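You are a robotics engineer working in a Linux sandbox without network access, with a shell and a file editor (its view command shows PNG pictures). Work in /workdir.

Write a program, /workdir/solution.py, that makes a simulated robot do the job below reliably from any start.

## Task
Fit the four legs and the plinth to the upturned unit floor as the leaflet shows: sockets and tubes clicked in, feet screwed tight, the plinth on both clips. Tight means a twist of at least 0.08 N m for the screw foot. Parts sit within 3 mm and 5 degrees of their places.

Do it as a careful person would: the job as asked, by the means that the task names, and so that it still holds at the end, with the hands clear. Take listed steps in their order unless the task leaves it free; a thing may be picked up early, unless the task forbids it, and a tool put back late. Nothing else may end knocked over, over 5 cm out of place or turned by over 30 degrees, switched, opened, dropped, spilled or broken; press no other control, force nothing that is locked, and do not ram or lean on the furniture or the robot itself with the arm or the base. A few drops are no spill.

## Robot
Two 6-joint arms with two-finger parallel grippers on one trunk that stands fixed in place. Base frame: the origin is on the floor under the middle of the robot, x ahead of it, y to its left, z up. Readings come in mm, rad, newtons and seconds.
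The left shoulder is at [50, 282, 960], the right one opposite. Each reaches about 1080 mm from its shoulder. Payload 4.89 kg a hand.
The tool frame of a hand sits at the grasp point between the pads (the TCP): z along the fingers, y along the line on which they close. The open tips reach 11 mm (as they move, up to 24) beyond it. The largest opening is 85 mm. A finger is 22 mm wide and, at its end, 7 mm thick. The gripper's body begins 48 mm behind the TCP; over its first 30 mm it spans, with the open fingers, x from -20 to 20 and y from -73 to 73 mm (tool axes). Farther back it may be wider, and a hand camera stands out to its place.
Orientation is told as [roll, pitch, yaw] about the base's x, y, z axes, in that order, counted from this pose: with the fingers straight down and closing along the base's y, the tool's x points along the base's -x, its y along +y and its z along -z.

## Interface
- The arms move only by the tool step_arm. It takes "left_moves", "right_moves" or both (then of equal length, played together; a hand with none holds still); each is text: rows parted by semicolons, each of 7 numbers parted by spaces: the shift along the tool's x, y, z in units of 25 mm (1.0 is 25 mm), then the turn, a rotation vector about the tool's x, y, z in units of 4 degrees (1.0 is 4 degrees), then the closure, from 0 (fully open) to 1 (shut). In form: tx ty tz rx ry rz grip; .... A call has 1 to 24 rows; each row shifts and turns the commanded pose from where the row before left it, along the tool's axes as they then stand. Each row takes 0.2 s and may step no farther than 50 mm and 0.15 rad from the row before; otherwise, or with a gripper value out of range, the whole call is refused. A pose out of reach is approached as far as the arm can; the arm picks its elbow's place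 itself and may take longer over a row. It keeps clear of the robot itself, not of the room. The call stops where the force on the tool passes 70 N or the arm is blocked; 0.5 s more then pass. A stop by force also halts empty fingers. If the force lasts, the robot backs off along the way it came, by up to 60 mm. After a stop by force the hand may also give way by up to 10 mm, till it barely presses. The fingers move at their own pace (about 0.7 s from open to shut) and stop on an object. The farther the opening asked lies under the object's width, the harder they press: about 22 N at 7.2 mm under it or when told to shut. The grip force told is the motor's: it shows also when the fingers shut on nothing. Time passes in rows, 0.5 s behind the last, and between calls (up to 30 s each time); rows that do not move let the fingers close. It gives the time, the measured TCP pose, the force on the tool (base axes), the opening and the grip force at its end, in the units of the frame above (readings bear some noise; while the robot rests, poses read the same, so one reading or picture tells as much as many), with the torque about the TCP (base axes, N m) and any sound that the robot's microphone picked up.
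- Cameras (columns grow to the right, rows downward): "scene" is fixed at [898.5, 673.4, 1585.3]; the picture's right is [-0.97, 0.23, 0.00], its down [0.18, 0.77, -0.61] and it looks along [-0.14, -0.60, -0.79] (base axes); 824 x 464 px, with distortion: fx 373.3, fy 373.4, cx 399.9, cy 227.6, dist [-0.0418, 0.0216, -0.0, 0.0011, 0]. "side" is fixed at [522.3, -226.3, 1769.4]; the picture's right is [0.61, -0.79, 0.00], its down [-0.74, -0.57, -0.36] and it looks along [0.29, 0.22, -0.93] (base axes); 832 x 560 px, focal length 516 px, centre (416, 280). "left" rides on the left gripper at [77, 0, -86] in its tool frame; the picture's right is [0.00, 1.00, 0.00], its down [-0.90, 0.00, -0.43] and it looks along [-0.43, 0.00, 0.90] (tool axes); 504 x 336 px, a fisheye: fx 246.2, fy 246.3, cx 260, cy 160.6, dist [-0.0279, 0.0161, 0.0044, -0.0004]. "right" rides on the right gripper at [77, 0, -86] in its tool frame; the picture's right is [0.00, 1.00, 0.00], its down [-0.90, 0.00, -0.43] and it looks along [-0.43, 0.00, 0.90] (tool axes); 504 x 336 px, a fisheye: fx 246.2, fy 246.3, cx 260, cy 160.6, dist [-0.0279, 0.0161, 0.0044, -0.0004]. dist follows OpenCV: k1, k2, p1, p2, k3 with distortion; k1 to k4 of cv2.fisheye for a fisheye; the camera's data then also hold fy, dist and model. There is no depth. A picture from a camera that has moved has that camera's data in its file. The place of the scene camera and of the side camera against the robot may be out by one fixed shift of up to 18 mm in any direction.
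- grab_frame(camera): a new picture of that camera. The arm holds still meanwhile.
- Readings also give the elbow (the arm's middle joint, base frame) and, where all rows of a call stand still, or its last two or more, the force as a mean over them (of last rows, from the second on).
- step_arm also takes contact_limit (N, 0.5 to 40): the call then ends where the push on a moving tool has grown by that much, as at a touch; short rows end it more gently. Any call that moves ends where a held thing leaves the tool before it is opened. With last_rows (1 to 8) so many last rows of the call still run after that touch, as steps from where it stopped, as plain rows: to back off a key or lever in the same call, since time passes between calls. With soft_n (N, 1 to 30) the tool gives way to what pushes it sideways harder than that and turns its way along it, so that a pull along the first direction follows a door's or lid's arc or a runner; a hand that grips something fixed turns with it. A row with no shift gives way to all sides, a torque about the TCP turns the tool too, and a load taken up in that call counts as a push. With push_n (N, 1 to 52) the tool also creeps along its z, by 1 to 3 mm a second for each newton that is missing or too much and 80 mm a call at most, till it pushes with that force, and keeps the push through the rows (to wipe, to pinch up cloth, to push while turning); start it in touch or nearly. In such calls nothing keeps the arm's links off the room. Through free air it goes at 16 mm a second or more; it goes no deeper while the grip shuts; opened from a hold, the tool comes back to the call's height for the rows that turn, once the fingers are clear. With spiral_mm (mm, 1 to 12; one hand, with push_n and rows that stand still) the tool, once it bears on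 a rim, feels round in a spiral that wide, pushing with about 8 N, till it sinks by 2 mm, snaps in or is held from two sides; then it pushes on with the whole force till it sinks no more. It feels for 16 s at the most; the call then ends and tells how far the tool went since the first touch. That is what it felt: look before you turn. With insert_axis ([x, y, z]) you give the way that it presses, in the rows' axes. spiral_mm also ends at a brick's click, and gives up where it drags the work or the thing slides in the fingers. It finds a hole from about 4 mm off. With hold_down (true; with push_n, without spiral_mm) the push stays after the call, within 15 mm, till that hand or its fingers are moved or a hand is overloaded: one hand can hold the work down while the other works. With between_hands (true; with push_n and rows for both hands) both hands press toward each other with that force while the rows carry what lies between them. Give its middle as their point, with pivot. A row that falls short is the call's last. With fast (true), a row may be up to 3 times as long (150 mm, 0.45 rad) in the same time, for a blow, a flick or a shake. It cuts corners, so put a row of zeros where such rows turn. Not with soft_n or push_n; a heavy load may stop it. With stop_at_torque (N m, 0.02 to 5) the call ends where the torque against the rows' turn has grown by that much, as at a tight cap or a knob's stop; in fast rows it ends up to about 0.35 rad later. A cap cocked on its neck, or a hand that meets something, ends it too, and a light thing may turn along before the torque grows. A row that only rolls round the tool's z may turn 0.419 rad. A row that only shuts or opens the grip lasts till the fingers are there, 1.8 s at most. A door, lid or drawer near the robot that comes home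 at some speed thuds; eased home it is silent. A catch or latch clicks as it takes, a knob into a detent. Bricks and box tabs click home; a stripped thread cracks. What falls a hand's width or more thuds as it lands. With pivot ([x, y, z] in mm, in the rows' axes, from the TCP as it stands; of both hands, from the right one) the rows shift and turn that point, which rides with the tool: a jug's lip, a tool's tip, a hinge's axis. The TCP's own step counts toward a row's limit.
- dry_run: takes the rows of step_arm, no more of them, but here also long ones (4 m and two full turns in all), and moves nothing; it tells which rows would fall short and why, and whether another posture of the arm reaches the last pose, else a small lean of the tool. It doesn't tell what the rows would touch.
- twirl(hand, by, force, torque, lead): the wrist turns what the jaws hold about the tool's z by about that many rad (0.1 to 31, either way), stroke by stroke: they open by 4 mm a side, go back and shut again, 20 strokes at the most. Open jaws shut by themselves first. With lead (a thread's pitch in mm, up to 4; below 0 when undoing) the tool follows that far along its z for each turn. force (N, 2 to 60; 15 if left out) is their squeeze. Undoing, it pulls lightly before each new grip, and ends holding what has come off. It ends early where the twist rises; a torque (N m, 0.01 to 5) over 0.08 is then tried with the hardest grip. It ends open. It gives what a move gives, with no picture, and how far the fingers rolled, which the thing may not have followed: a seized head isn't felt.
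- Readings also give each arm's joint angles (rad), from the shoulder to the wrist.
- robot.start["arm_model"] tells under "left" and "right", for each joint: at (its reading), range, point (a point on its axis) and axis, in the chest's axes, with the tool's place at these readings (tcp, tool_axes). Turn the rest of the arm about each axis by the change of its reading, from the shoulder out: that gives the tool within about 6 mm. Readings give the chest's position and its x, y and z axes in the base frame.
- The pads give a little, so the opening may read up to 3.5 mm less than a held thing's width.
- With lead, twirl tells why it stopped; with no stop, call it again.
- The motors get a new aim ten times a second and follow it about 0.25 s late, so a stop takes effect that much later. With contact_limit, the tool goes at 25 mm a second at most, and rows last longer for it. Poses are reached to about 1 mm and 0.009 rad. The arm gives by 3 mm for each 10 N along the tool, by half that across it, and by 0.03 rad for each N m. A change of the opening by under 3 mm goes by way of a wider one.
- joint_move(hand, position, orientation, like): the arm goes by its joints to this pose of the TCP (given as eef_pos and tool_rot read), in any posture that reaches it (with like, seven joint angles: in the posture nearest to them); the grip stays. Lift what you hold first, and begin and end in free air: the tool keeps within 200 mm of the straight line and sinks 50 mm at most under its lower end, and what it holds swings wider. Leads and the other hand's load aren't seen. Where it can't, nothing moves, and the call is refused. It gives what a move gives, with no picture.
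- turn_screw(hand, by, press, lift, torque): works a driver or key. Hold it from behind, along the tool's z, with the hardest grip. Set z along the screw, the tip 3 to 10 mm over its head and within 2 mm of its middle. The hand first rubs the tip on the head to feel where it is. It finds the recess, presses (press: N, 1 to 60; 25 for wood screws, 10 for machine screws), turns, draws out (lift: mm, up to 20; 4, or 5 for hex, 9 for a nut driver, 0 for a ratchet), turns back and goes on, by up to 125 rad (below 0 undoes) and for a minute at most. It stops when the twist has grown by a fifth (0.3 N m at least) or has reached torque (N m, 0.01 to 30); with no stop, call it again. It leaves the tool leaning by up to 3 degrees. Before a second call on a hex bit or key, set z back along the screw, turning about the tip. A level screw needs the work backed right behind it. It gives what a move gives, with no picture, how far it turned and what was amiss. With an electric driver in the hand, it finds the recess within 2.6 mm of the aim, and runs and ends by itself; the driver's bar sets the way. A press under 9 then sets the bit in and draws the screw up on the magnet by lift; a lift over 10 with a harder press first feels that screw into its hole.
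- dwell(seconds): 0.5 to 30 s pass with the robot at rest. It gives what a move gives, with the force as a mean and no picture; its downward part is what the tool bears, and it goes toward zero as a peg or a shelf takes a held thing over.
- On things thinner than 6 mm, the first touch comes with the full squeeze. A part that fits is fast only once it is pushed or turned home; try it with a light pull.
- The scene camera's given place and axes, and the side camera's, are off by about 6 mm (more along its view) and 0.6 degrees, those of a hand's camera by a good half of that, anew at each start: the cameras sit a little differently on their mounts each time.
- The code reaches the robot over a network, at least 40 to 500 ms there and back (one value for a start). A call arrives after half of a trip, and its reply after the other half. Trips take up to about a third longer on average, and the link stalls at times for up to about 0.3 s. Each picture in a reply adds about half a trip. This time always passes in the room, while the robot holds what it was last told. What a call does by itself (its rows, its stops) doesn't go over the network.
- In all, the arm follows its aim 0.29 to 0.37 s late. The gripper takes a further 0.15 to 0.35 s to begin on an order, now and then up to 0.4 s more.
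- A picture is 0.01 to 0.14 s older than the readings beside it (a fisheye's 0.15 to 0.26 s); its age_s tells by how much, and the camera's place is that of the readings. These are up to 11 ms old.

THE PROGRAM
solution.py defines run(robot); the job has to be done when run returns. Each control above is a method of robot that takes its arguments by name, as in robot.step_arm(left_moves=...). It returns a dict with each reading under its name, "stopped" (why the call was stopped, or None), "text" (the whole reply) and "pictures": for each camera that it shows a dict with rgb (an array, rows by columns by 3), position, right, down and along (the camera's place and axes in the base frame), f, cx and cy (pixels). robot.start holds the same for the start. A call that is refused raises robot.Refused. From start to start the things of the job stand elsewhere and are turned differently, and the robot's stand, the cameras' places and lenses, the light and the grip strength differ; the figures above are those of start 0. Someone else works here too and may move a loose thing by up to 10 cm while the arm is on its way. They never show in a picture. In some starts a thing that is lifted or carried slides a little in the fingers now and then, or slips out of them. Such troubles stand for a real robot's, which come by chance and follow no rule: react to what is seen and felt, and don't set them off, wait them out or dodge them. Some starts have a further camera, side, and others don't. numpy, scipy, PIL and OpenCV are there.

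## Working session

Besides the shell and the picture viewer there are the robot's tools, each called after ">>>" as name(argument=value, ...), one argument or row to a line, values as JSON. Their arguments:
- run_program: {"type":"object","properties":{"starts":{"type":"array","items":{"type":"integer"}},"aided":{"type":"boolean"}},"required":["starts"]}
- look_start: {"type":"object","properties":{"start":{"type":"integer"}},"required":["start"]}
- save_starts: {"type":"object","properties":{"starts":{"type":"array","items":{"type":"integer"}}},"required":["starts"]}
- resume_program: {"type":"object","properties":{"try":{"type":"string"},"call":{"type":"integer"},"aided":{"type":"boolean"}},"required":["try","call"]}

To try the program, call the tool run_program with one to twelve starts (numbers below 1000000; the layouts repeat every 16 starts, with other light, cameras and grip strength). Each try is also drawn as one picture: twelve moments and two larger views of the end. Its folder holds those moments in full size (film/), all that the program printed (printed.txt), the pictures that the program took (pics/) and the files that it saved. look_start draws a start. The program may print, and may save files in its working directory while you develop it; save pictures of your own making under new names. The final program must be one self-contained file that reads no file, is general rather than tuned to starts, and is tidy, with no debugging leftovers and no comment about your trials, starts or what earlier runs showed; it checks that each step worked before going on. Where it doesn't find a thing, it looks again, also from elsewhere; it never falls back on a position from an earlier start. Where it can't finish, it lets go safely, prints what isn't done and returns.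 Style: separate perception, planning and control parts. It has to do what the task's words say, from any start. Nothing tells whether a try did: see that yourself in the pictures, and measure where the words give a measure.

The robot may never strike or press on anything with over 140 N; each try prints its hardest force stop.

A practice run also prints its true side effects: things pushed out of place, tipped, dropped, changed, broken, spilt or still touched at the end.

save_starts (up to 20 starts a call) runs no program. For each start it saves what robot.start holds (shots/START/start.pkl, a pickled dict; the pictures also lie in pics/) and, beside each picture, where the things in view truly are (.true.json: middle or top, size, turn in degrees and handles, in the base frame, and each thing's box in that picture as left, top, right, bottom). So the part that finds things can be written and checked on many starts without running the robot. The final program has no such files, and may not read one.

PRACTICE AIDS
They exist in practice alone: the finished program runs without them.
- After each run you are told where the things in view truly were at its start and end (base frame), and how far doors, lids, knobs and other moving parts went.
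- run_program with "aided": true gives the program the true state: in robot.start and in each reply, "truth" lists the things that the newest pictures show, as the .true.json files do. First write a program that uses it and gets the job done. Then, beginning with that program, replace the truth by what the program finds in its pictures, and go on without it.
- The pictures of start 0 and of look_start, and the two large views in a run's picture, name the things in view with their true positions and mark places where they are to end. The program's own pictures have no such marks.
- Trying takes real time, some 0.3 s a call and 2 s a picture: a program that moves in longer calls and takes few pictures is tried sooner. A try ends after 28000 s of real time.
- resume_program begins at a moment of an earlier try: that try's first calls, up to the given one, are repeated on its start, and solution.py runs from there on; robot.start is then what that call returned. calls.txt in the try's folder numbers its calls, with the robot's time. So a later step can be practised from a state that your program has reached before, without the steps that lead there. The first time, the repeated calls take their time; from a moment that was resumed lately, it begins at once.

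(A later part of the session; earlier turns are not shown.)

```bash
cd /workdir; sed -n 340,660p dev/src/30_see.py; cat dev/hooks.py dev/ck.py dev/lib.py dev/lg.sh dev/sub.py
```

```text
    points = bench_grid(level, 10, BENCH)[:, :, 0]
    wood = ndimage.binary_opening(consensus(views, "wood", points) > 0.75, np.ones((3, 3)))
    labels, _ = ndimage.label(ndimage.binary_dilation(wood, iterations=5))
    top = wood & (labels == 1 + np.bincount(labels[wood])[1:].argmax())
    return ConvexHull(points[top][:, :2]).equations


def find_plinth(views, table):
    """The plinth standing on its long edge, its pockets toward its own -y, as a list of one or none."""
    points = bench_grid(table + 130, 5, BENCH)[:, :, 0]
    labels, count = ndimage.label(consensus(views, "green", points) > 0.7)
    if not count:
        return []
    ridge = points[labels == 1 + np.bincount(labels.ravel())[1:].argmax()]
    along = np.linalg.svd(ridge - ridge.mean(0), full_matrices=False)[2][0]
    plinth = Thing(PLINTH, shift(*ridge.mean(0)[:2], table + 6) @ turn(Z, np.arctan2(along[1], along[0])))
    plinth.views = best_views(views, plinth, 10)
    moved, agreement = fit([plinth], plinth.views, [], (30, 30, 5, 0, 0, 0.2), (25, 15, 8, 4, 3))
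    poses = moved @ plinth.pose @ turn(Z, [0, np.pi])
    pockets = np.array([[x, -16, POCKET_LEVEL + 11] for x in (-105, -95, -85, 85, 95, 105)])
    shade = [consensus(views, "black", carry(pose, pockets), [Thing(PLINTH, pose)]).mean() for pose in poses]
    plinth.pose = poses[np.argmax(shade)]
    return [plinth] if agreement > 0.5 else []


def find_holder(views, world):
    """The block with four holes in which some sockets come; None if there is none to be seen."""
    points = bench_grid(world.table + 18, 2.5, BENCH)[:, :, 0]
    shade = consensus(views, "black", points)
    spots = ndimage.uniform_filter(shade, 3) - ndimage.maximum_filter(shade, footprint=np.pad(np.zeros((13, 13)), 1, constant_values=1))
    holes = list(points[(spots > 0.3) & (spots == ndimage.maximum_filter(spots, 9))])
    holes += [part.pose[:3, 3] for part in world.loose if part.shape is SOCKET and part.pose[2, 3] > world.table + 3]
    holes, pattern, best, most = np.reshape(holes, (-1, 3))[:, :2], np.pad(HOLDER.holes, ((0, 0), (0, 1))), None, 2
    for a, b in itertools.permutations(holes, 2):
        if abs(length(b - a) - 90) < 6:
            pose = shift(*(a + b) / 2, world.table + 18) @ turn(Z, np.arctan2(*(b - a)[::-1])) @ shift(0, 45, 0)
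            matches = np.sum(cKDTree(holes).query(carry(pose, pattern)[:, :2])[0] < 7)
            if matches > most:
                best, most = pose, matches
    return None if best is None else Thing(HOLDER, best)


def textured_points(views):
    """Points in space that two views show with the same look."""
    sift, features, points = cv2.SIFT_create(contrastThreshold=0.03), [], [np.zeros((0, 3))]
    for view in views:
        marks, looks = sift.detectAndCompute(cv2.cvtColor(view.rgb, cv2.COLOR_RGB2GRAY), view.free)
        if len(marks) > 1:
            features.append((view.eye, view.rays(np.array([mark.pt for mark in marks])), unit(np.sqrt(looks))))
    for (eye_a, rays_a, looks_a), (eye_b, rays_b, looks_b) in itertools.combinations(features, 2):
        on_line = abs(unit(np.cross(rays_a, eye_b - eye_a)) @ rays_b.T) < 0.005
        alike = looks_a @ looks_b.T * on_line
        match = alike.argmax(1)
        a, b = rays_a, rays_b[match]
        normal = np.cross(a, b)
        depth = np.sum(np.cross(eye_b - eye_a, b) * normal, 1) / (np.sum(normal ** 2, 1) + 1e-9)
        good = (alike.max(1) > 0.9) & (length(normal) > 0.2) & (depth > 100) & (depth < 900)
        points.append(eye_a + (a * depth[:, None])[good])
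    return np.vstack(points)


def find_boards(views, world):
    """Printed boards that stand on the bench, such as the leaflet, as boxes to keep clear of."""
    points = textured_points(views)
    points = points[(points[:, 2] > world.table + 40) & (points[:, 2] < world.table + 360)]
    for thing in world.things():
        points = points[thing.distance(points) > 15]
    boards, random = [], np.random.default_rng(0)
    while len(points) > 40:
        tree = cKDTree(points)
        seeds = points[random.integers(len(points), size=600)]
        pairs = points[np.take_along_axis(tree.query(seeds, 40)[1], random.integers(10, 40, size=(600, 2)), 1)]
        normals = unit(np.cross(pairs[:, 0] - seeds, pairs[:, 1] - seeds))
        offsets = points - seeds[:, None]
        near = (abs(np.sum(offsets * normals[:, None], -1)) < 5) & (length(offsets) < 300)
        sheet = near[np.argmax(near.sum(1) * (abs(normals[:, 2]) < 0.8) * (length(normals) > 0.5))]
        if sheet.sum() < 40:
            break
        for _ in range(3):
            middle = points[sheet].mean(0)
            normal = np.linalg.svd(points[sheet] - middle, full_matrices=False)[2][2]
            sheet = (abs((points - middle) @ normal) < 6) & (cKDTree(points[sheet]).query(points)[0] < 60)
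        normal *= np.sign(normal[2])
        level = unit(np.cross(Z, normal))
        pose = frame(np.column_stack([level, np.cross(normal, level), normal]), middle)
        low, high = np.percentile(carry(inverse(pose), points[sheet]), (1, 99), axis=0)
        foot = (world.table - middle[2]) / max(pose[2, 1], 0.3)
        box = Box((low[0] - 35, foot, -150), (high[0] + 35, high[1] + 35, 3))
        boards.append(Thing(Shape("board", "white", (box,)), pose))
        points = points[(boards[-1].distance(points) > 20) & ~sheet]
    return boards


# How each part can come to rest: (tilt from upright, turns about its own axis).
RESTS = {
    SOCKET: ((0, (0,)), (27, (0,)), (103, (0,)), (180, (0,))),
    TUBE: ((0, (0,)), (90, (0,))),
    FOOT: ((0, (0,)), (79, (0,)), (180, (0,))),
    CLIP: ((0, (0,)), (165, (90,)), (90, (-35, 35, 145, 215))),
}
STANDING = 45 * DEG             # a part tilted farther has fallen over
VOXEL = 5.0


@cache
def resting_poses(shape):
    """Ways for a part to rest on level ground, its middle over the origin: (pose, tilt, stencil)."""
    ways = []
    for tilt, rolls in RESTS[shape]:
        headings = np.arange(0, 360, 24) if tilt % 180 or shape is CLIP else [0]
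        for yaw, roll in itertools.product(headings, rolls):
            pose = turn(Z, yaw * DEG) @ turn(Y, tilt * DEG) @ turn(Z, roll * DEG) @ shift(*-shape.middle)
            pose[2, 3] -= carry(pose, shape.rim)[:, 2].min()
            ways.append((pose, tilt * DEG, stencil(Thing(shape, pose))))
    return ways


def stencil(thing):
    """Some voxels inside a thing and some close around it."""
    high = np.minimum(abs(carry(thing.pose, thing.shape.rim)).max(0) / VOXEL + 3, (16, 16, 30)).astype(int)
    cells = lattice(np.arange(-high[0], high[0] + 1), np.arange(-high[1], high[1] + 1), np.arange(high[2]))
    depth = thing.distance((cells + 0.5 * Z) * VOXEL)
    sheltered = np.flip(np.maximum.accumulate(np.flip(depth < 0, 2), 2), 2)
    random = np.random.default_rng(0)
    groups = cells[depth < (0 if thing.shape is CLIP else -2)], cells[(depth > 5) & (depth < 12) & ~sheltered]
    return [random.permutation(group)[:70] for group in groups]


def propose(shapes, views, world, window, screens, fallen):
    """Guesses (score, thing, tilt) where the views agree on a part's colour, best first."""
    points = bench_grid(world.table + VOXEL * (np.arange(36) + 0.5), VOXEL, np.array(window) + (-80, 80))
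    tone, volume = shapes[0].tone, np.zeros(points.shape[:-1], np.float32)
    seeds = consensus(views, tone, points[:, :, [2, 6]], screens).max(-1) > 0.7
    seeds &= inside(world.table_outline, points[:, :, 0]) > -40
    for known in (*world.loose, *world.fitted.values()):
        seeds &= known.distance(points[:, :, 4]) > 4
    inner = (slice(16, -16),) * 2
    seeds = ndimage.binary_opening(seeds, np.ones((2, 2)) if tone == "dark" else np.ones((1, 1)))
    near = ndimage.binary_dilation(seeds, iterations=4)
    volume[near] = consensus(views, tone, points[near], screens)
    spots = np.argwhere(ndimage.binary_dilation(seeds, iterations=3)[inner]) + 16
    starts, strides = np.ravel_multi_index((*spots.T, 0), volume.shape), np.array(volume.strides) // 4
    over_board = np.max([board.distance(points[tuple(spots.T)][:, 2]) < 5 for board in (world.panel, world.holder) if board], 0)
    guesses = []
    for shape in shapes:
        for pose, tilt, voxels in resting_poses(shape):
            if tilt > STANDING and not fallen:
                continue
            body, margin = (cells @ strides for cells in voxels)
            for level in (0, 1, 4) if shape is SOCKET and tilt == 0 else (0, 4):
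                cells = (starts + level)[:, None]
                score = volume.ravel()[cells + body].mean(1) - 0.7 * volume.ravel()[cells + margin].mean(1)
                score = np.where(over_board | (level < 4), score, 0)
                while len(score) and score.max() > 0.42:
                    spot = spots[score.argmax()]
                    place = shift(*points[spot[0], spot[1], 0, :2], world.table + level * VOXEL) @ pose
                    guesses.append((score.max(), Thing(shape, place), tilt))
                    score[length(spots - spot) < 7] = 0
    return sorted(guesses, key=lambda guess: -guess[0])


def likeness(part, views, others):
    """How well the colours within a part's outline suit it, from 0 to 1."""
    core = carry(part.pose, part.shape.rim[::3] * (0.8, 0.8, 0.8) + 0.2 * part.shape.middle)
    if part.shape is CLIP:
        core = carry(part.pose, np.vstack([circle(21, 7, 8)[0], [[0, 30, 5], [0, 35.5, 14]]]))
    screens = [other for other in others if other.shape.tone != part.shape.tone]
    values = np.array([view.sample(part.shape.tone, core, screens) for view in views])
    fill = np.nansum(values) / max(np.isfinite(values).sum(), 1)
    facing = [view for view in views if unit(view.eye - part.middle) @ part.pose[:3, 2] > 0.6]
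    if part.shape in (SOCKET, FOOT) and facing:
        top = np.nanmedian([view.sample("r", carry(part.pose, circle(9, 42, 5)[0])) for view in facing])
        fill *= 0.5 if (top > 0.28) != (part.shape is FOOT) else 1
    return fill


def settle(part, views, others, spans=(9, 5, 3, 2)):
    """Fits a loose part to the views; returns how well it suits them, from 0 to 1."""
    upright = abs(part.pose[2, 2]) > 0.999
    spread = (10, 10, 3, 0.03, 0.03, 0.4) if upright else (10, 10, 3, 0.3, 0.3, 0.3)
    moved, agreement = fit([part], views, others, spread, spans)
    part.pose = moved @ part.pose
    return agreement * likeness(part, views, others)


def is_supported(part, world):
    """Whether a part's lowest point is on the table, on a board or down a hole of one."""
    lowest = carry(part.pose, part.shape.rim)[:, 2].min() - world.table
    levels = (1, 6, 19) if part.shape is SOCKET else (1, 19)
    return min(abs(lowest - level) for level in levels) < 4.5


def find_parts(shapes, views, world, window, fallen=False):
    """Parts of these shapes (all of one tone) within the window that the world does not yet know."""
    screens = world.stock(PLINTH) + world.boards
    guesses, found = propose(shapes, views, world, window, screens, fallen), []
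    while guesses:
        centre = guesses[0][1].middle
        rivals = {}
        for score, part, tilt in guesses:
            if length((part.middle - centre)[:2]) < 22 and score > guesses[0][0] - 0.2:
                rivals.setdefault((part.shape, tilt), []).append(part)
        others, chosen = world.things() + found, best_views(views, guesses[0][1], 7)
        others = [other for other in others if other.distance(centre[None])[0] < 200]
        trials = [trial for group in rivals.values() for trial in group[:3]]
        rough = np.array([settle(part, chosen[:5], others, (9, 6, 4)) for part in trials])
        trials = [trials[index] for index in np.argsort(-rough)[:4] if rough[index] > max(rough.max() - 0.2, 0.25)]
        for part in trials:
            merit = settle(part, chosen, others, (6, 3, 2)) - 0.08 * (slant(part.pose) > STANDING)
            part.views, part.merit = chosen, merit * is_supported(part, world)
        part = max(trials, key=lambda part: part.merit, default=None)
        if part and part.merit > 0.4 and all(other.distance(part.middle[None])[0] > 2 for other in others):
            found.append(part)
            guesses = [guess for guess in guesses if part.distance(guess[1].middle[None])[0] > 14]
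        guesses = [guess for guess in guesses if length((guess[1].middle - centre)[:2]) >= 22]
    return sorted(found, key=lambda part: -part.merit)


# ---- second looks

def around(place, reach):
    return tuple((middle - reach, middle + reach) for middle in place[:2])


def share_in_view(thing, view, others):
    screens = [other for other in others if not other.shape.holes]
    return np.isfinite(view.sample("r", carry(thing.pose, thing.shape.rim[::5]), screens)).mean()


def follow_part(part, view, world):
    """Refines a loose part's place with a new view; False if the view doesn't have it there."""
    others = world.things([part])
    if share_in_view(part, view, others) < 0.3:
        return True
    moved, agreement = fit([part], [view], others, (6, 6, 0, 0, 0, 0.2), (7, 4, 3, 2))
    now = Thing(part.shape, moved @ part.pose)
    if agreement < 0.4 or likeness(now, [view], others) < 0.5 or length(now.middle - part.middle) > 6:
        return False
    if length(now.middle - part.middle) > 3:
        part.pose, part.views = now.pose, []
    part.views = [view] + part.views[:7]
    tilt = 0.1 if slant(part.pose) > 5 * DEG and len(part.views) > 1 else 0
    part.pose = fit([part], part.views, others, (3, 3, 1, tilt, tilt, 0.1), (3, 2))[0] @ part.pose
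    return True


def gone_parts(view, world, place, reach):
    """The loose parts near a place that this view ought to show but doesn't."""
    near = [part for part in world.loose if length((part.middle - place)[:2]) < reach]
    return [part for part in near if share_in_view(part, view, world.things([part])) > 0.7
            and likeness(part, [view], world.things([part])) < 0.3]


def follow_panel(views, world, screens=()):
    """Corrects the place of the panel and of what is on it; False if the views don't have it near there.

    A single view is less exact than the several that it was found from, so it only tells of a clear shift.
    """
    others = world.things([world.panel]) + list(screens)
    moved, agreement = fit([world.panel], views, others, (4, 4, 0, 0, 0, 0.02), (8, 5, 3, 2))
    holes = carry(world.panel.pose, np.pad(PANEL.holes, ((0, 0), (0, 1))))
    if agreement > 0.5 and length(carry(moved, holes) - holes).max() > (2.5 if len(views) < 3 else 0.7):
        world.move_panel(moved)
    return agreement > 0.5


def seek_panel(views, world):
    """Finds the panel again after it has been shifted and turned a little; False if that fails."""
    pose = world.panel.pose
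    points = bench_grid(pose[2, 3], 5, around(pose[:3, 3], 340))[:, :, 0]
    bright, cells = np.float32(consensus(views, "white", points) > 0.6), 5 * lattice(*[np.arange(-43, 44)] * 2, [0])[:, :, 0]
    guesses = []
    for yaw in heading(pose) + np.arange(-45, 46, 3) * DEG:
< truncated lines 274-294 >
...rt.pose
    part.merit = agreement * likeness(part, views, others)
    return part if part.merit > 0.35 else None


def follow_held(part, tool, views, others):
    """A held part's pose once it is fitted to the views, allowing for a slide between the pads."""
    moved, agreement = fit([part], views, others, (0.8, 0.1, 0.8, 0.001, 0.015, 0.001), (7, 4, 3, 2), tool)
    return moved @ part.pose if agreement > 0.4 else part.pose


def follow_plinth(plinth, views, others, pivot=None):
    """The pose of the plinth near the legs once it is fitted to the views; None if they don't have it there."""
    spread = (5, 5, 5, 0.02, 0.02, 0.03) if pivot is None else (5, 0.3, 5, 0.002, 0.05, 0.002)
    moved, agreement = fit([plinth], views, others, spread, (12, 8, 4, 3, 2), pivot)
    return moved @ plinth.pose if agreement > 0.4 else None


def find_tongue(clip, views, others):
    """The pose of a clip on its leg, whichever way it faces, and the share of its outline that agrees."""
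    poses = clip.pose @ turn(Z, np.arange(0, 360, 6) * DEG)
    tongue = lattice((-8, 0, 8), (35.5,), (6, 14, 22)).reshape(-1, 3)
    turned = Thing(CLIP, poses[consensus(views, "orange", carry(poses, tongue), others).mean(1).argmax()])
    moved, agreement = fit([turned], views, others, (0.5, 0.5, 1, 0, 0, 0.2), (6, 4, 3, 2))
    return moved @ turned.pose, agreement


# ---------------- dev hooks
import pickle as _pk, time as _tm, traceback as _tb
np.set_printoptions(precision=2, suppress=True, linewidth=200)
_log = open('log.txt', 'w'); _S = {'truth': {}, 'calls': 0, 't': 0}
def note(*a):
    print(f"[{_S['calls']} t{_S['t']:.0f}]", *a, file=_log, flush=True)
class _Spy:
    def __init__(s, r): s.r = r; s.Refused = r.Refused; s.start = r.start
    def __getattr__(s, n):
        f = getattr(s.r, n)
        def g(**k):
            out = f(**k); _S['calls'] += 1; _S['t'] = out.get('t', _S['t'])
            if out.get('truth') and n == 'grab_frame': _S['truth'] = out['truth']
            if out.get('stopped') or out.get('heard') or 'out of reach' in out.get('text', ''):
                note('  !', str(out.get('stopped'))[:90], '|', out.get('heard'), '| REACH' * ('out of reach' in out['text']))
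            return out
        return g
def _err(part):
    c = carry(part.pose, np.array([[0, 7, 15.] if part.shape is CLIP else [0, -4, 70.]]))[0] if part.shape in (CLIP, PLINTH) else part.middle
    ts = [t for t in _S['truth'] if t['name'].split()[-1] == part.shape.name]
    if not ts: return f'{part.shape.name} at {c.round()} T{slant(part.pose)/DEG:.0f}'
    t = min(ts, key=lambda t: length(c - t['centre']))
    y = f" dyaw{wrap(heading(part.pose) - t['yaw'] * DEG) / DEG:.1f}" if part.shape in (CLIP, PANEL, PLINTH) else ''
    return f"{part.shape.name} {c.round()} err{(c - t['centre']).round(1)} T{slant(part.pose)/DEG:.0f}/{t['tilt']}{y}"
def _wrap(owner, name, after=None, before=None):
    f = owner[name] if isinstance(owner, dict) else getattr(owner, name)
    def g(*a, **k):
        if before: before(*a, **k)
        out = f(*a, **k)
        if after: after(out, *a, **k)
        return out
    if isinstance(owner, dict): owner[name] = g
    else: setattr(owner, name, g)
G = globals()
_wrap(Scout, 'survey', lambda o, s: note('survey', _err(s.world.panel), len(s.world.loose), [_err(p) for p in s.world.loose if p.merit < .55]))
_wrap(Fitter, 'reach_for', before=lambda s, p, g: note('PICK', p.shape.name, p.middle.round(), f'T{slant(p.pose)/DEG:.0f}', g.hand.name, 'lean', round(np.arcsin(-g.tool[2, 0]) / DEG), 'cost', round(g.cost, 1), 'open', g.opening))
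_wrap(G, 'follow_part', lambda o, p, v, w: note('  see', o, _err(p)))
_wrap(G, 'follow_panel', lambda o, v, w, *a: note('  panel', o, _err(w.panel)))
_wrap(G, 'follow_held', lambda o, p, t, *a: note('  held', _err(p), '->', _err(Thing(p.shape, o)).split('err')[-1]))
_wrap(Hand, 'press', lambda o, h, *a: note('  press', h.place[:3, 3].round(1), h.read('wrist_force'), h.opening))
_wrap(Scout, 'look_again', lambda o, s, p: note('  again', p.round(), [s.missing(k) for k in STOCK], [_err(q) for q in s.world.loose if length(q.middle - p) < 250 and (slant(q.pose) > .1 or q.merit < .6)]))
_wrap(Scout, 'search', lambda o, s: note('  search', [s.missing(k) for k in STOCK], [_err(q) for q in s.world.loose if slant(q.pose) > .1]))
_wrap(Scout, 'check_panel', lambda o, s: note('  checked', _err(s.world.panel), ' '.join(k.name[0] + str(l) for k, l in s.world.fitted)))
_wrap(G, 'find_on_leg', lambda o, k, l, *a: note('   onleg', k.name, l, o and (round(o.merit, 2), _err(o))))
_wrap(G, 'follow_plinth', lambda o, p, *a: note('  plinth', _err(p), '->', o is not None and _err(Thing(PLINTH, o))))
_wrap(G, 'plan_drag', lambda o, *a: o and note('DRAG', o[0], o[2]))
_wrap(G, 'seek_panel', lambda o, v, w: note('  seek', o, _err(w.panel), apart(w.panel.pose, w.first_place), heading(inverse(w.first_place) @ w.panel.pose) / DEG))
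_wrap(Fitter, 'set_down', before=lambda s, h, p=None: note('SETDOWN', h.grasp.shape.name, p is not None and p[:3, 3].round()))
_wrap(Hand, 'feel', lambda o, h, p, l=6, *a: l < 5 and note('  feel', l, o, (h.place - p)[:3, 3], h.read('wrist_force')))
def _ck(s, *a):
    if s.world is None or s.world.work_area is None or s.carrier: return
    save_state(f"ck{_S['calls']}.pkl", s.world, [h.camera for h in s.hands], {k: getattr(s, k) for k in ('tight', 'faced', 'drags_left', 'sweeps')} | {'active': s.active.name, 'closure': [h.closure for h in s.hands]})
_wrap(Fitter, 'do', before=lambda s, *a: (_ck(s), note('STEP', next(s.open_steps())[0])))
def _end(o, s):
    T = {(t['name'], tuple(t['centre'])): t for c in ('scene', 'side') if c in s.link.robot.start['pictures'] for t in s.link.robot.grab_frame(camera=c).get('truth') or []}
    P = [t for t in T.values() if t['name'][-5:] == 'panel']
    if not P: return
    P = shift(*P[0]['centre']) @ turn(Z, P[0]['yaw'] * DEG) @ shift(0, 0, 9); out = []
    for t in T.values():
        k = t['name'].split()[-1]; c = carry(inverse(P), np.array([t['centre']], float))[0]
        if k in ('socket', 'tube', 'foot', 'clip'):
            c[:2] -= min(PANEL.holes, key=lambda h: length(c[:2] - h)); c -= {'socket': (0, 0, 9), 'tube': (0, 0, 67.5), 'foot': (0, 0, 130), 'clip': (0, 7, 45)}[k]
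        elif k == 'plinth': c -= (0, 113, 70)
        else: continue
        out.append(f"{k[0]}{c.round(1)}T{t['tilt']}" + (f"y{wrap(t['yaw'] * DEG - heading(P)) / DEG:.0f}" if k in ('clip', 'plinth') else ''))
    note('FINAL', ' '.join(sorted(out)))
_wrap(Fitter, 'stand_down', _end)
RESUME = None
_init = Fitter.__init__
def _resume(s, robot):
    _init(s, robot)
    if RESUME and robot.start['t'] > 1:
        s.world, extra = load_state(RESUME, [h.camera for h in s.hands]); _S['calls'] = int(RESUME.split('ck')[-1][:-4])
        s.active = s.hands[extra.pop('active') == 'right']
        for h, c in zip(s.hands, extra.pop('closure')): h.closure = c
        vars(s).update(extra)
Fitter.__init__ = _resume
def _clips(o, s, *a):
    _S['truth'] = s.hands[0].link.robot.grab_frame(camera='scene').get('truth') or []
    note('  true', [(t['name'][-4:], t['centre'], t['yaw'], t['tilt']) for t in _S['truth'] if t['name'][-4:] in ('clip', 'foot', 'anel') and t['centre'][2] > 760])
_wrap(Fitter, 'stroke', lambda o, s, st, a, b, *r, **k: b and note('  stroke', round(b / DEG), round(o[0] / DEG), o[1], r[:1], st.hand.name, round(st.lean / DEG)))
_wrap(Fitter, 'clip_angle', lambda o, s, leg, h: note('  clip', round(o / DEG, 1), _err(s.world.fitted[CLIP, leg])))
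_run, _print = run, print
def print(*a, **k):
    if not k: note('SAYS', *a)
    _print(*a, **k)
def run(robot):
    try: _run(_Spy(robot))
    except Exception: note('CRASH', _tb.format_exc())
    note('END')

import pickle as _pk, copy as _cp
_SH = {k.name: k for k in (SOCKET, TUBE, FOOT, CLIP, PANEL, PLINTH, HOLDER, HAND)}
def _pack(t): return t and (t.shape.name if t.shape.name in _SH else (t.shape.solids[0].low, t.shape.solids[0].high), t.pose.copy())
def _unpack(p): return p and Thing(_SH[p[0]] if isinstance(p[0], str) else Shape('board', 'white', (Box(*p[0]),)), p[1])
def save_state(path, w, cams, extra):
    d = {k: v for k, v in vars(w).items() if k not in ('panel', 'holder', 'loose', 'fitted', 'boards', 'views')}
    _pk.dump((_pack(w.panel), _pack(w.holder), [_pack(t) for t in w.loose], [_pack(t) for t in w.boards],
              {(s.name, l): _pack(t) for (s, l), t in w.fitted.items()}, d, [(c.correction, c.white) for c in cams], extra), open(path, 'wb'))
def load_state(path, cams):
    p, h, l, b, f, d, cs, extra = _pk.load(open(path, 'rb'))
    w = World(_unpack(p)); vars(w).update(d); w.holder = _unpack(h); w.loose = [_unpack(t) for t in l]; w.boards = [_unpack(t) for t in b]
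    w.fitted = {(_SH[s], k): _unpack(t) for (s, k), t in f.items()}
    for c, (a, b) in zip(cams, cs): c.correction, c.white = a, b
    return w, extra
import glob,pickle,sys,time,warnings
warnings.simplefilter('ignore')
exec(compile(''.join(open(f).read() for f in sorted(glob.glob('/workdir/dev/src/*.py'))),'src','exec'))
open('/tmp/src.py','w').write(''.join(open(f).read() for f in sorted(glob.glob('/workdir/dev/src/*.py'))))
np.set_printoptions(precision=1,suppress=True,linewidth=170)
def old_survey(d):
    cams={'L':Camera(),'R':Camera()}
    views=[View(pickle.load(open(f'{d}/{h}{k}.pkl','rb'))[0],cams[h],85) for k in range(9) for h in 'LR']
    T=pickle.load(open(f'{d}/truth.pkl','rb')); return views,T
def draw(view,things,scale=2,crop=None,tone=None,others=(),span=3):
    im=view.rgb[...,::-1] if tone is None else np.repeat((np.clip(view.tone(tone),0,1)*255).astype(np.uint8)[...,None],3,2)
    im=(255*(im/255.)**.75).astype(np.uint8); im[view.free==0]=im[view.free==0]//2+np.array([60,0,0],np.uint8)
    im=cv2.resize(im,None,fx=scale,fy=scale,interpolation=cv2.INTER_CUBIC)
    for t in things:
        e=find_edges(view,t,[o for o in list(things)+list(others) if o is not t],span,edge_tone(t.shape,span))
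        for u,o in zip(view.project(e.points),e.offset):
            cv2.circle(im,tuple(np.round((u+.5)*scale-.5).astype(int)),1,(0,255,0) if abs(o)<.8 else (0,0,255),-1)
    if crop is not None: im=im[max(0,int(crop[1]*scale)):int(crop[3]*scale),max(0,int(crop[0]*scale)):int(crop[2]*scale)]
    return im
def tile(ims,cols,out='/workdir/pics/m.png'):
    h=max(i.shape[0] for i in ims)+4;w=max(i.shape[1] for i in ims)+4
    W=np.zeros(((len(ims)+cols-1)//cols*h,cols*w,3),np.uint8)
    for k,i in enumerate(ims): W[k//cols*h:k//cols*h+i.shape[0],k%cols*w:k%cols*w+i.shape[1]]=i if i.ndim==3 else i[...,None]
    cv2.imwrite(out,W)
STARTS=[0,1,2,3,4,6,7,8,9,10,13,14]
def survey_data(s):
    log,T,st=pickle.load(open(f'/workdir/runs/010_start{s}/survey.pkl','rb'))
    cams={'left':Camera(),'right':Camera()}
    seen={}
    for t in T:
        if t: seen[(t['name'],tuple(t['centre']))]=t
    return [View(p,cams[h],w) for h,p,w in log],list(seen.values()),st
def calibrated(s):
    views,T,st=survey_data(s); p=find_panel(views[:14]); balance_white(views,p); a=calibrate(views,p); return views,T,st,p,a
def compare(parts,T):
    out=[]; left=list(parts)
    for t in T:
        n=[k for k in ('socket','tube','foot','clip') if k in t['name']]
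        if not n: continue
        def c(p): return carry(p.pose,np.array([[0,7,15.]]))[0] if p.shape is CLIP else p.middle
        p=min(left,key=lambda p:np.linalg.norm(c(p)-t['centre']),default=None)
        if p is None or np.linalg.norm(c(p)-t['centre'])>25: out.append(f"MISS {n[0]} {t['centre']} T{t['tilt']}"); continue
        left.remove(p); e=c(p)-t['centre']; dt=slant(p.pose)/DEG-t['tilt']; dy=wrap(heading(p.pose)-t['yaw']*DEG)/DEG if p.shape is CLIP and t['tilt']<5 else 0
        if p.shape.name!=n[0] or np.linalg.norm(e)>2.5 or abs(dt)>4 or abs(dy)>4 or p.merit<.6: out.append(f"{n[0]}{'' if p.shape.name==n[0] else '->'+p.shape.name} {[int(x) for x in t['centre']]} T{t['tilt']} e{e.round(1)} dt{dt:.0f} dy{dy:.0f} m{p.merit:.2f}")
    return out+[f'EXTRA {p.shape.name} {p.middle.round()} T{slant(p.pose)/DEG:.0f} m{p.merit:.2f}' for p in left]
import json,os,re
def run_views(d,openings={}):
    """call number -> View, cameras calibrated from the run's survey"""
    cams={'left':Camera(),'right':Camera()}; V={}
    calls=[int(l.split()[0]) for l in open(f'/workdir/runs/{d}/calls.txt') if 'grab_frame' in l]
    files=sorted([f for f in glob.glob(f'/workdir/runs/{d}/pics/*.png') if int(os.path.basename(f).split('_')[0])>0],key=lambda f:int(os.path.basename(f).split('_')[0]))
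    for n,f in zip(calls[len(calls)-len(files):],files):
        h=os.path.basename(f)[:-4].split('_')[1]
        if h in cams:
            p=json.load(open(f[:-4]+'.json')); p['rgb']=cv2.imread(f)[...,::-1].copy(); V[int(n)]=(p,h)
    first=[View(p,cams[h],85) for p,h in [V[k] for k in sorted(V)[:20]]]
    p=find_panel(first[:14]); balance_white(first,p); calibrate(first,p)
    def get(n,opening=85):
        v=View(V[n][0],cams[V[n][1]],opening); v.tool=v.nominal@inverse(CAMERA_ON_TOOL); return v
    return get,first,p
def pic_views(d,cams,opening=85):
    out=[]
    for f in sorted(glob.glob(f'/workdir/runs/{d}/pics/*.png'),key=lambda f:int(os.path.basename(f).split('_')[0])):
        n,h=os.path.basename(f)[:-4].split('_')
        if h in cams and int(n)>0:
            p=json.load(open(f[:-4]+'.json')); p['rgb']=cv2.imread(f)[...,::-1].copy(); out.append(View(p,cams[h],opening))
    return out
exec(open('/workdir/dev/ck.py').read())
def at_call(d,n,opening=85):
    """world of the last checkpoint before call n, and a getter for views by call number"""
    cks=sorted(int(f.split('ck')[-1][:-4]) for f in glob.glob(f'/workdir/runs/{d}/ck*.pkl'))
    cams={'left':Camera(),'right':Camera()}
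    w,extra=load_state(f'/workdir/runs/{d}/ck{max(c for c in cks if c<n)}.pkl',list(cams.values()))
    calls=[int(l.split()[0]) for l in open(f'/workdir/runs/{d}/calls.txt') if 'grab_frame' in l]
    files=sorted([f for f in glob.glob(f'/workdir/runs/{d}/pics/*.png') if int(os.path.basename(f).split('_')[0])>0],key=lambda f:int(os.path.basename(f).split('_')[0]))
    F=dict(zip(calls[len(calls)-len(files):],files))
    def get(k,opening=opening):
        f=F[k]; p=json.load(open(f[:-4]+'.json')); p['rgb']=cv2.imread(f)[...,::-1].copy()
        v=View(p,cams[os.path.basename(f)[:-4].split('_')[1]],opening); v.tool=v.nominal@inverse(CAMERA_ON_TOOL); return v
    get.calls=sorted(F)
    return w,get
sed "s/\.0,/,/g; s/\.0\]/]/g; s/, /,/g; s/'//g; s/  */ /g; s/\[ /[/g; s/\. / /g; s/\.\]/]/g; s/stopped in row [0-9]* ([a-z ]*): //; s/; the comm[^|]*//; s/ | None//" /workdir/runs/$1/log.txt | cut -c1-${2:-200}
def sub(f,*pairs):
    f='/workdir/dev/src/'+f; s=open(f).read()
    for a,b in zip(pairs[::2],pairs[1::2]):
        assert a in s,(f,a)
        s=s.replace(a,b)
    open(f,'w').write(s)
def between(f,a,b,new):
    f='/workdir/dev/src/'+f; s=open(f).read(); i=s.index(a); j=s.index(b,i+1) if b else len(s)
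    open(f,'w').write(s[:i]+new+s[j:])
```

```bash
cd /workdir; sed -n 608,636p dev/src/30_see.py; cat dev/mock.py; cat dev/x3.py; bash dev/lg.sh 016_start8 200 | tail -40
```

```text
    pose = world.panel.pose
    points = bench_grid(pose[2, 3], 5, around(pose[:3, 3], 340))[:, :, 0]
    bright, cells = np.float32(consensus(views, "white", points) > 0.6), 5 * lattice(*[np.arange(-43, 44)] * 2, [0])[:, :, 0]
    guesses = []
    for yaw in heading(pose) + np.arange(-45, 46, 3) * DEG:
        gap = Thing(PANEL, turn(Z, yaw)).distance(cells - 9 * Z)
        score = cv2.matchTemplate(bright, np.float32((gap < 0) - 2.0 * (gap > 0) * (gap < 15)), cv2.TM_CCORR)
        spot = np.add(np.unravel_index(score.argmax(), score.shape), 43)
        guesses.append((score.max(), shift(*points[tuple(spot)]) @ turn(Z, yaw)))
    world.move_panel(max(guesses, key=lambda guess: guess[0])[1] @ inverse(pose))
    if follow_panel(views, world) and follow_panel(views, world):
        return True
    world.move_panel(pose @ inverse(world.panel.pose))
    return False


def find_on_leg(shape, leg, views, world):
    """A part of this shape as the views show it on the leg, at or a little above its seat; None if they don't."""
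    seat = world.seated(shape, leg)
    others = world.things([world.fitted.get((shape, leg))])
    part = Thing(shape, raised(seat, 5 * (shape is FOOT)), views)
    if shape is CLIP:
        part.pose, agreement = find_tongue(part, views, others)
    else:
        moved, agreement = fit([part], views, others, (1.5, 1.5, 4, 0.01, 0.01, 0), (9, 6, 4, 3))
        part.pose = moved @ part.pose
    part.merit = agreement * likeness(part, views, others)
    return part if part.merit > 0.35 else None

"""control-flow smoke test: ideal kinematics, perception stubbed, random failures"""
import sys,os
os.makedirs('/tmp/mock',exist_ok=True); os.chdir('/tmp/mock')
exec(open('/workdir/dev/t4.py').read().split("if __name__")[0])
S=int(sys.argv[1]); P=float(sys.argv[2]); rng=np.random.default_rng(int(sys.argv[3]) if len(sys.argv)>3 else 0)
log,T,st=pickle.load(open(f'/workdir/runs/010_start{S}/survey.pkl','rb'))
class Mock:
    class Refused(Exception): pass
    def __init__(s):
        s.start=dict(st,pictures={}); s.r=dict(st); s.n=0; s.pics={h:[p for g,p,w in log if g==h] for h in ('left','right')}; s.k={'left':0,'right':0}
        s.pose={h:frame(Rotation.from_euler('xyz',st[h+'_tool_rot']).as_matrix(),st[h+'_eef_pos'])@TOOL_DOWN for h in s.pics}; s.t=0
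    def step_arm(s,**k):
        s.r=dict(s.r,stopped=None,heard=None,text='')
        for h in s.pose:
            if h+'_moves' not in k: continue
            rows=np.array([[float(x) for x in r.split()] for r in k[h+'_moves'].split(';')]); assert len(rows)<=24; s.t+=.2*len(rows)+.7
            for r in rows:
                assert length(r[:3])<=2 and (length(r[3:6])*4*DEG<=.15 or length(r[3:5])<1e-2 and abs(r[5])*4*DEG<.419),r
                s.pose[h]=s.pose[h]@frame(Rotation.from_rotvec(r[3:6]*4*DEG).as_matrix(),r[:3]*25)
            w=85*(1-rows[-1,6]); s.r[h+'_width']=w+12*any(abs(w+12-x)<.1 for x in (46,37,56,16,58,42))
            if 'push_n' in k: s.r.update(stopped='sank',heard='snap' if rng.random()>3*P else None)
            if 'stop_at_torque' in k and rng.random()<.5: s.r['stopped']='torque'
            s.r[h+'_eef_pos']=s.pose[h][:3,3]; s.r[h+'_tool_rot']=Rotation.from_matrix((s.pose[h]@TOOL_DOWN)[:3,:3]).as_euler('xyz')
            if F.hands[h=='right'].slack(s.pose[h])<-3: print('OUT OF REACH',h,s.pose[h][:3,3])
        if rng.random()<P/3 and F.world and F.world.work_area is not None: s.r['heard']='thud'
        s.r['t']=s.t; return s.r
    def grab_frame(s,camera):
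        s.k[camera]+=1; return {'pictures':{camera:s.pics[camera][(s.k[camera]-1)%len(s.pics[camera])]}}
exec(open('/workdir/dev/hooks.py').read())
_sv=Scout.survey
def survey(s):
    global follow_part,gone_parts,follow_panel,seek_panel,follow_held,follow_plinth,find_on_leg,find_tongue,share_in_view,find_parts
    _sv(s); print('survey',len(s.world.loose)); known=list(s.world.loose)
    follow_part=lambda *a: rng.random()>P; gone_parts=lambda *a: []; follow_panel=lambda *a: rng.random()>P; seek_panel=lambda *a: True
    follow_held=follow_plinth=lambda p,*a: p.pose; share_in_view=lambda *a: 0
    find_on_leg=lambda k,l,v,w: w.fitted.get((k,l)); find_tongue=lambda c,*a: (c.pose,1)
    la=Scout.look_again
    def again(s,p):
        keep=list(s.world.loose); la(s,p); s.world.loose=keep
    Scout.look_again=again; find_parts=lambda *a: []
Scout.survey=survey
_i=Fitter.__init__
def init(s,r): global F; F=s; _i(s,r)
Fitter.__init__=init
m=Mock(); t0=time.time(); run(m); print(f'sim {m.t:.0f}s cpu {time.time()-t0:.0f}s', _S['calls'])

RESUME='/workdir/runs/015_start8/ck318.pkl'
def run(robot):
  try:
    robot=_Spy(robot); f=Fitter(robot); f.note_partners(); w=f.world; leg=1
    st=plan_strokes(f.hands,leg,w); h=st.hand; level=11.
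    f.take_foot(st,level)
    def M(rows): h.follow([],rest=rows); return round(float(h.read('moment')[2]),3)
    def D(s): f.link.reading=robot.dwell(seconds=s); return round(float(h.read('moment')[2]),3)
    note('open1',[M(1) for _ in range(8)]); note('open10',[M(10) for _ in range(8)]); note(f.link.reading['text']); note('dwell',[D(2) for _ in range(6)]); note(f.link.reading['text'])
    total=0
    for k in range(6):
        h.follow(st.arc(st.yaw,st.first,(level,level))); h.arrive(st.at(st.first,level),.8); base=M(10)
        h.close_on(FOOT,56); note('grip',k,'open',base,'closed',M(10),M(10),h.read('wrist_force'))
        for j in range(3):
            a=st.yaw; l2=max(level-1,-1)
            h.follow(st.arc(a,a-88*DEG,(level,l2),.2)); m0=float(h.read('moment')[2]); level=l2; total+=(a-st.yaw)/DEG
            note('  turned',round(total),m0,[M(1) for _ in range(3)],M(10),M(10),h.read('wrist_force'))
        h.grip(72)
    for lim in (.085,.06,.07,.1,.12,.15):
      out=[]
      for k in range(3):
        h.follow(st.arc(st.yaw,st.first,(level,level))); h.arrive(st.at(st.first,level),.8); h.close_on(FOOT,56); h.follow([],rest=5)
        s=h.follow(st.arc(st.first,st.first-60*DEG,(level,level),.06),stop_at_torque=lim); out.append((round((st.first-st.yaw)/DEG),s,float(h.read('moment')[2]))); h.grip(72)
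      note('limit',lim,out)
    for tq in (.08,.1,.15):
        h.follow(st.arc(st.yaw,st.first-90*DEG,(level,level))); h.arrive(st.at(st.first-90*DEG,level),.8)
        r=f.link.reading=robot.twirl(hand=h.name,by=3,force=20,torque=tq,lead=4); note('twirl',tq,r['text'][:420])
  except Exception: note(_tb.format_exc())
[628 t1127] twirl 0.08 t: 1127.4
left_eef_pos: [451.7,521.1,1086.4]
left_tool_rot: [-0.003,0,-0.002]
left_wrist_force: [-0.3,0.1,-0.2]
left_mean force: [0.03,-0.07,-0.02]
left_moment: [0.02,0.01,0]
left_width: 52.9
left_grip_force: 0.0
left_joint angles: [-0.592,-0.257,0,1.936,1.677,1.567,-0.593]
left_elbow: [-23.8,355.1,1369]
right_eef_pos: [866.6,-120.3,894.1]
right_tool_rot: [-0.004,-0.004,0.972]
right_wris
[631 t1143] ! the twist at the wrist rose to the torque asked for 
[631 t1143] twirl 0.1 t: 1142.8
left_eef_pos: [451.7,521.1,1086.4]
left_tool_rot: [-0.003,0,-0.002]
left_wrist_force: [0.2,0,0.2]
left_mean force: [0.18,0.02,-0.06]
left_moment: [0.01,0.02,-0.02]
left_width: 52.9
left_grip_force: 0.0
left_joint angles: [-0.592,-0.257,0,1.936,1.677,1.567,-0.593]
left_elbow: [-23.8,355.1,1369]
right_eef_pos: [866.4,-119.9,893.8]
right_tool_rot: [0.002,0,0.953]
right_wrist_for
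[634 t1156] twirl 0.15 t: 1156.1
left_eef_pos: [451.7,521.1,1086.4]
left_tool_rot: [-0.003,0,-0.002]
left_wrist_force: [0.1,0.4,-0.7]
left_mean force: [-0.07,-0.03,0.07]
left_moment: [0,0,0]
left_width: 52.9
left_grip_force: 0.1
left_joint angles: [-0.592,-0.257,0,1.936,1.677,1.567,-0.593]
left_elbow: [-23.8,355.1,1369]
right_eef_pos: [865.9,-121.1,893.3]
right_tool_rot: [0.002,-0.003,-2.016]
right_wrist_f
```

```bash
cd /workdir; ls pics | head -50; ls runs; ls start0/pics
```

```text
a.png
m.png
sc0.png
sc1.png
002_start1
004_start1
005_start1
006_start1
007_start0
007_start14
007_start2
007_start9
008_start1
008_start12
008_start5
008_start9
009_start1
010_start0
010_start1
010_start10
010_start13
010_start14
010_start2
010_start3
010_start4
010_start6
010_start7
010_start8
010_start9
011_start1
011_start3
011_start7
012_start7
013_start7
014_start0
014_start1
014_start11
014_start12
014_start13
014_start14
014_start15
014_start2
014_start3
014_start5
014_start6
014_start8
015_start0
015_start11
015_start12
015_start13
015_start14
015_start15
015_start2
015_start3
015_start5
015_start8
016_start8
000_left.json
000_left.png
000_right.json
000_right.png
000_scene.json
000_scene.png
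000_side.json
000_side.png
```

```bash
cd /workdir; bash dev/lg.sh 016_start8 260 | grep -v '^left_\|^right_\|^chest\|^t:' | head -70
```

```text
[335 t581] open1 [0.02,0,-0.01,0.01,-0.06,-0.02,0,-0.01]
[343 t603] open10 [0.02,0.02,-0.01,-0.02,0,0,0.02,0.01]
[343 t603] t: 603.0
right joints allow a turn about the tools z of: [3.84,-2.094]
[349 t619] dwell [0.03,0.01,0,-0.03,-0.05,-0.01]
[349 t619] t: 618.6
[357 t634] grip 0 open 0.02 closed 0.02 -0.02 [0.2 -0.5 1.5]
[363 t645] turned 88 0.04 [0.03,0.01,-0.04] -0.02 -0.01 [2.1 0.2 -0.1]
[369 t656] turned 176 0.02 [0,0.02,0.03] 0.0 0.01 [1.1 -2.7 1.8]
[375 t667] turned 264 0.04 [0,-0.01,-0.02] -0.04 0.03 [-0.3 1 0.4]
[383 t685] grip 1 open 0.01 closed 0.0 0.03 [0.7 0 1.3]
[389 t696] turned 352 0.01 [0.01,0.04,0.02] 0.02 -0.02 [0.2 -0.5 1.6]
[395 t707] turned 440 0.02 [-0.02,0,-0.02] 0.01 0.04 [-1.5 -1.7 2.3]
[401 t718] turned 528 0.05 [0.03,0.01,0.02] 0.0 -0.02 [-0.5 0.7 3.8]
[408 t734] grip 2 open -0.04 closed 0.0 0.01 [0.2 -0.2 0.6]
[414 t745] turned 616 0.03 [0.04,-0.03,-0.04] -0.03 0.02 [2.5 -0.9 0.4]
[420 t756] turned 704 0.03 [0.01,0,0.01] 0.01 0.0 [0 -1.4 3.9]
[426 t767] turned 792 0.02 [0,0.05,0.01] -0.02 0.0 [-0.8 -2.2 5.2]
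[435 t787] grip 3 open 0.0 closed -0.02 0.0 [-0.9 -0.6 1.2]
[441 t798] turned 880 0.03 [-0.02,-0.04,-0.03] -0.03 -0.03 [2 -0.6 -0.7]
[447 t809] turned 968 0.04 [0.02,0.02,0] 0.0 -0.03 [-0.6 -0.9 0.7]
[453 t820] turned 1056 0.02 [0.05,0.01,0.02] 0.04 0.04 [-2.4 0 -0.8]
[460 t836] grip 4 open -0.02 closed 0.02 0.02 [0.2 -0.1 0.8]
[466 t847] turned 1144 0.14 [0.09,0.04,0.08] 0.07 0.03 [0.7 0.2 2.8]
[472 t858] turned 1231 0.15 [0.1,0.08,0.11] 0.05 0.07 [0 -1.2 2.8]
[478 t869] turned 1319 0.16 [0.12,0.1,0.08] 0.07 0.06 [-0.4 -0.3 5 ]
[485 t886] grip 5 open 0.02 closed -0.03 -0.03 [0.6 0.1 1.8]
[491 t897] turned 1407 0.13 [0.1,0.07,0.09] 0.1 0.07 [-0.7 0.3 4.1]
[497 t908] turned 1495 0.13 [0.13,0.09,0.07] 0.11 0.06 [0.3 -0.6 4.5]
[503 t919] turned 1582 0.14 [0.14,0.13,0.08] 0.06 0.07 [0.3 -0.9 5.3]
[517 t945] ! the torque grew by the amount asked| None 
[524 t955] ! the torque grew by the amount asked| None 
[525 t956] limit 0.085 [(60,False,0.11),(0,True,-0.1),(8,True,-0.15)]
[532 t965] ! the torque grew by the amount asked| None 
[546 t992] limit 0.06 [(1,True,-0.11),(60,False,0.12),(60,False,0.13)]
[558 t1013] ! the torque grew by the amount asked| None 
[564 t1021] ! the torque grew by the amount asked| None 
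[565 t1022] limit 0.07 [(59,False,0.14),(0,True,-0.06),(1,True,-0.12)]
[570 t1029] ! the torque grew by the amount asked| None 
[576 t1037] ! the torque grew by the amount asked| None 
[583 t1046] ! the torque grew by the amount asked| None 
[584 t1048] limit 0.1 [(0,True,-0.14),(0,True,-0.11),(0,True,-0.13)]
[595 t1067] ! the torque grew by the amount asked| None 
[601 t1075] ! the torque grew by the amount asked| None 
[602 t1076] limit 0.12 [(60,False,0.1),(5,True,-0.09),(3,True,-0.1)]
[609 t1087] ! the torque grew by the amount asked| None 
[615 t1095] ! the torque grew by the amount asked| None 
[623 t1110] limit 0.15 [(11,True,-0.16),(6,True,-0.09),(60,False,0.12)]
[628 t1127] ! the twist at the wrist rose to the torque asked for 
[628 t1127] twirl 0.08 t: 1127.4
[631 t1143] ! the twist at the wrist rose to the torque asked for 
[631 t1143] twirl 0.1 t: 1142.8
[634 t1156] twirl 0.15 t: 1156.1
```

View /workdir/start0/pics/000_scene.png

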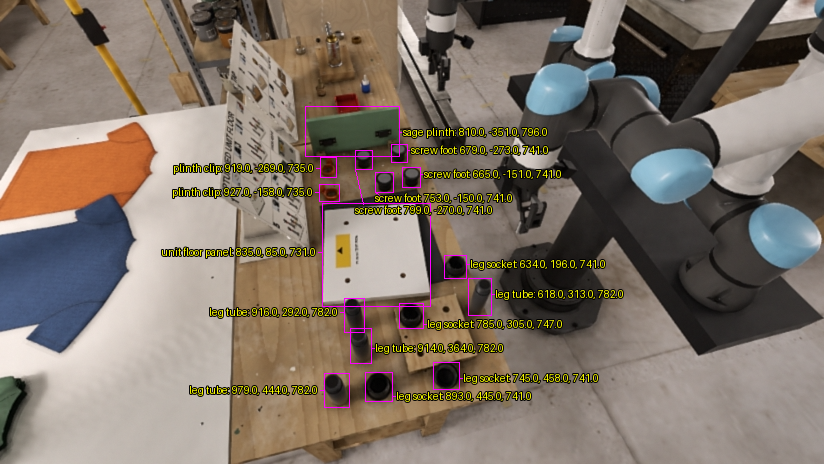

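```bash
cd /workdir; for s in 0 3 5 8 11 12 13 14 15; do echo "== $s"; bash dev/lg.sh 015_start$s 150 | grep -B2 'SAYS Setback' | grep -v '^--' | head -24; done
```

```text
== 0
== 3
== 5
[61 t110] PICK socket [726 406 740] T27 left lean 16 cost 1.0 open 62.0
[64 t117] see False socket [726 406 740] err[1.1 0.2 -0.7] T27/27
[64 t117] SAYS Setback: things round the socket are no longer as they were
[291 t514] see True foot [602 -201 740] err[0 0.5 -1.2] T1/0
[295 t518] see False foot [602 -201 740] err[0 0.5 -1.2] T1/0
[295 t518] SAYS Setback: things round the foot are no longer as they were
== 8
[378 t680] stroke 270 3 True (0,) right 0
[383 t687] stroke 20 20 False () right 0
[383 t687] SAYS Setback: a foot turns without coming tight
[530 t974] see True foot [719 -316 740] err[0.2 1.3 -1.1] T1/0
[533 t977] see False foot [719 -316 740] err[-29.8 46.3 -1.1] T1/0
[533 t977] SAYS Setback: things round the foot are no longer as they were
== 11
[129 t241] see True tube [883 187 781] err[0.2 -1.1 -1.3] T1/0
[132 t244] see False tube [883 187 781] err[0.2 -1.1 -1.3] T1/0
[132 t244] SAYS Setback: things round the tube are no longer as they were
[202 t404] PICK tube [884 187 781] T2 left lean 24 cost 1.1 open 53.0
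[207 t420] see False tube [884 187 781] err[1 -0.8 -0.7] T2/0
[207 t420] SAYS Setback: things round the tube are no longer as they were
[240 t506] PICK tube [883 188 782] T0 left lean 24 cost 1.1 open 53.0
[243 t516] see False tube [883 188 782] err[0.3 0.4 0.1] T0/0
[243 t516] SAYS Setback: things round the tube are no longer as they were
[1091 t2193] PICK plinth [808 -411 795] T0 right lean 24 cost 2.2 open 32.0
[1095 t2200] see False plinth [808 -407 795] err[-1.7 -5.6 -1.2] T0/0 dyaw1.4
[1095 t2200] SAYS Setback: things round the plinth are no longer as they were
== 12
== 13
[79 t150] ! it sank and bears again,or is held from two sides| None 
[79 t150] press [828.9 6.8 772.4] [0.9 0 0.4] 45.8
[80 t152] SAYS Setback: the socket did not click in
[875 t1629] stroke 270 270 False (0,) right 0
[880 t1641] stroke 270 270 False (0,) right 0
[880 t1641] SAYS Setback: a foot turns without coming tight
== 14
[185 t347] held tube [701 -180 827] err[-0.3 0.1 2.1] T0/0 -> [0.7 -0.6 1.7] T1/0
[186 t349] ! the force on the tool changed by as much as was asked; the c 
[186 t349] SAYS Setback: the place for the tube is not free
[270 t534] ! None | REACH
[271 t535] ! None | REACH
[271 t535] SAYS Setback: the left hand falls short
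== 15
[84 t166] see True socket [583 290 741] err[-0 0.1 -0.3] T25/27
[87 t170] see False socket [583 290 741] err[-0 0.1 -0.3] T25/27
[87 t170] SAYS Setback: things round the socket are no longer as they were
[186 t366] held tube [831 -95 853] err[0.2 0.1 -1.6] T0/1 -> [1.3 -0.5 -1.6] T1/1
[188 t386] press [832.2 -94.1 863.9] [0.2 1.3 7.6] 36.6
[189 t387] SAYS Setback: the tube did not click in
[542 t1096] stroke 270 270 False (0,) right 0
[547 t1108] stroke 270 270 False (0,) right 0
[547 t1108] SAYS Setback: a foot turns without coming tight
```

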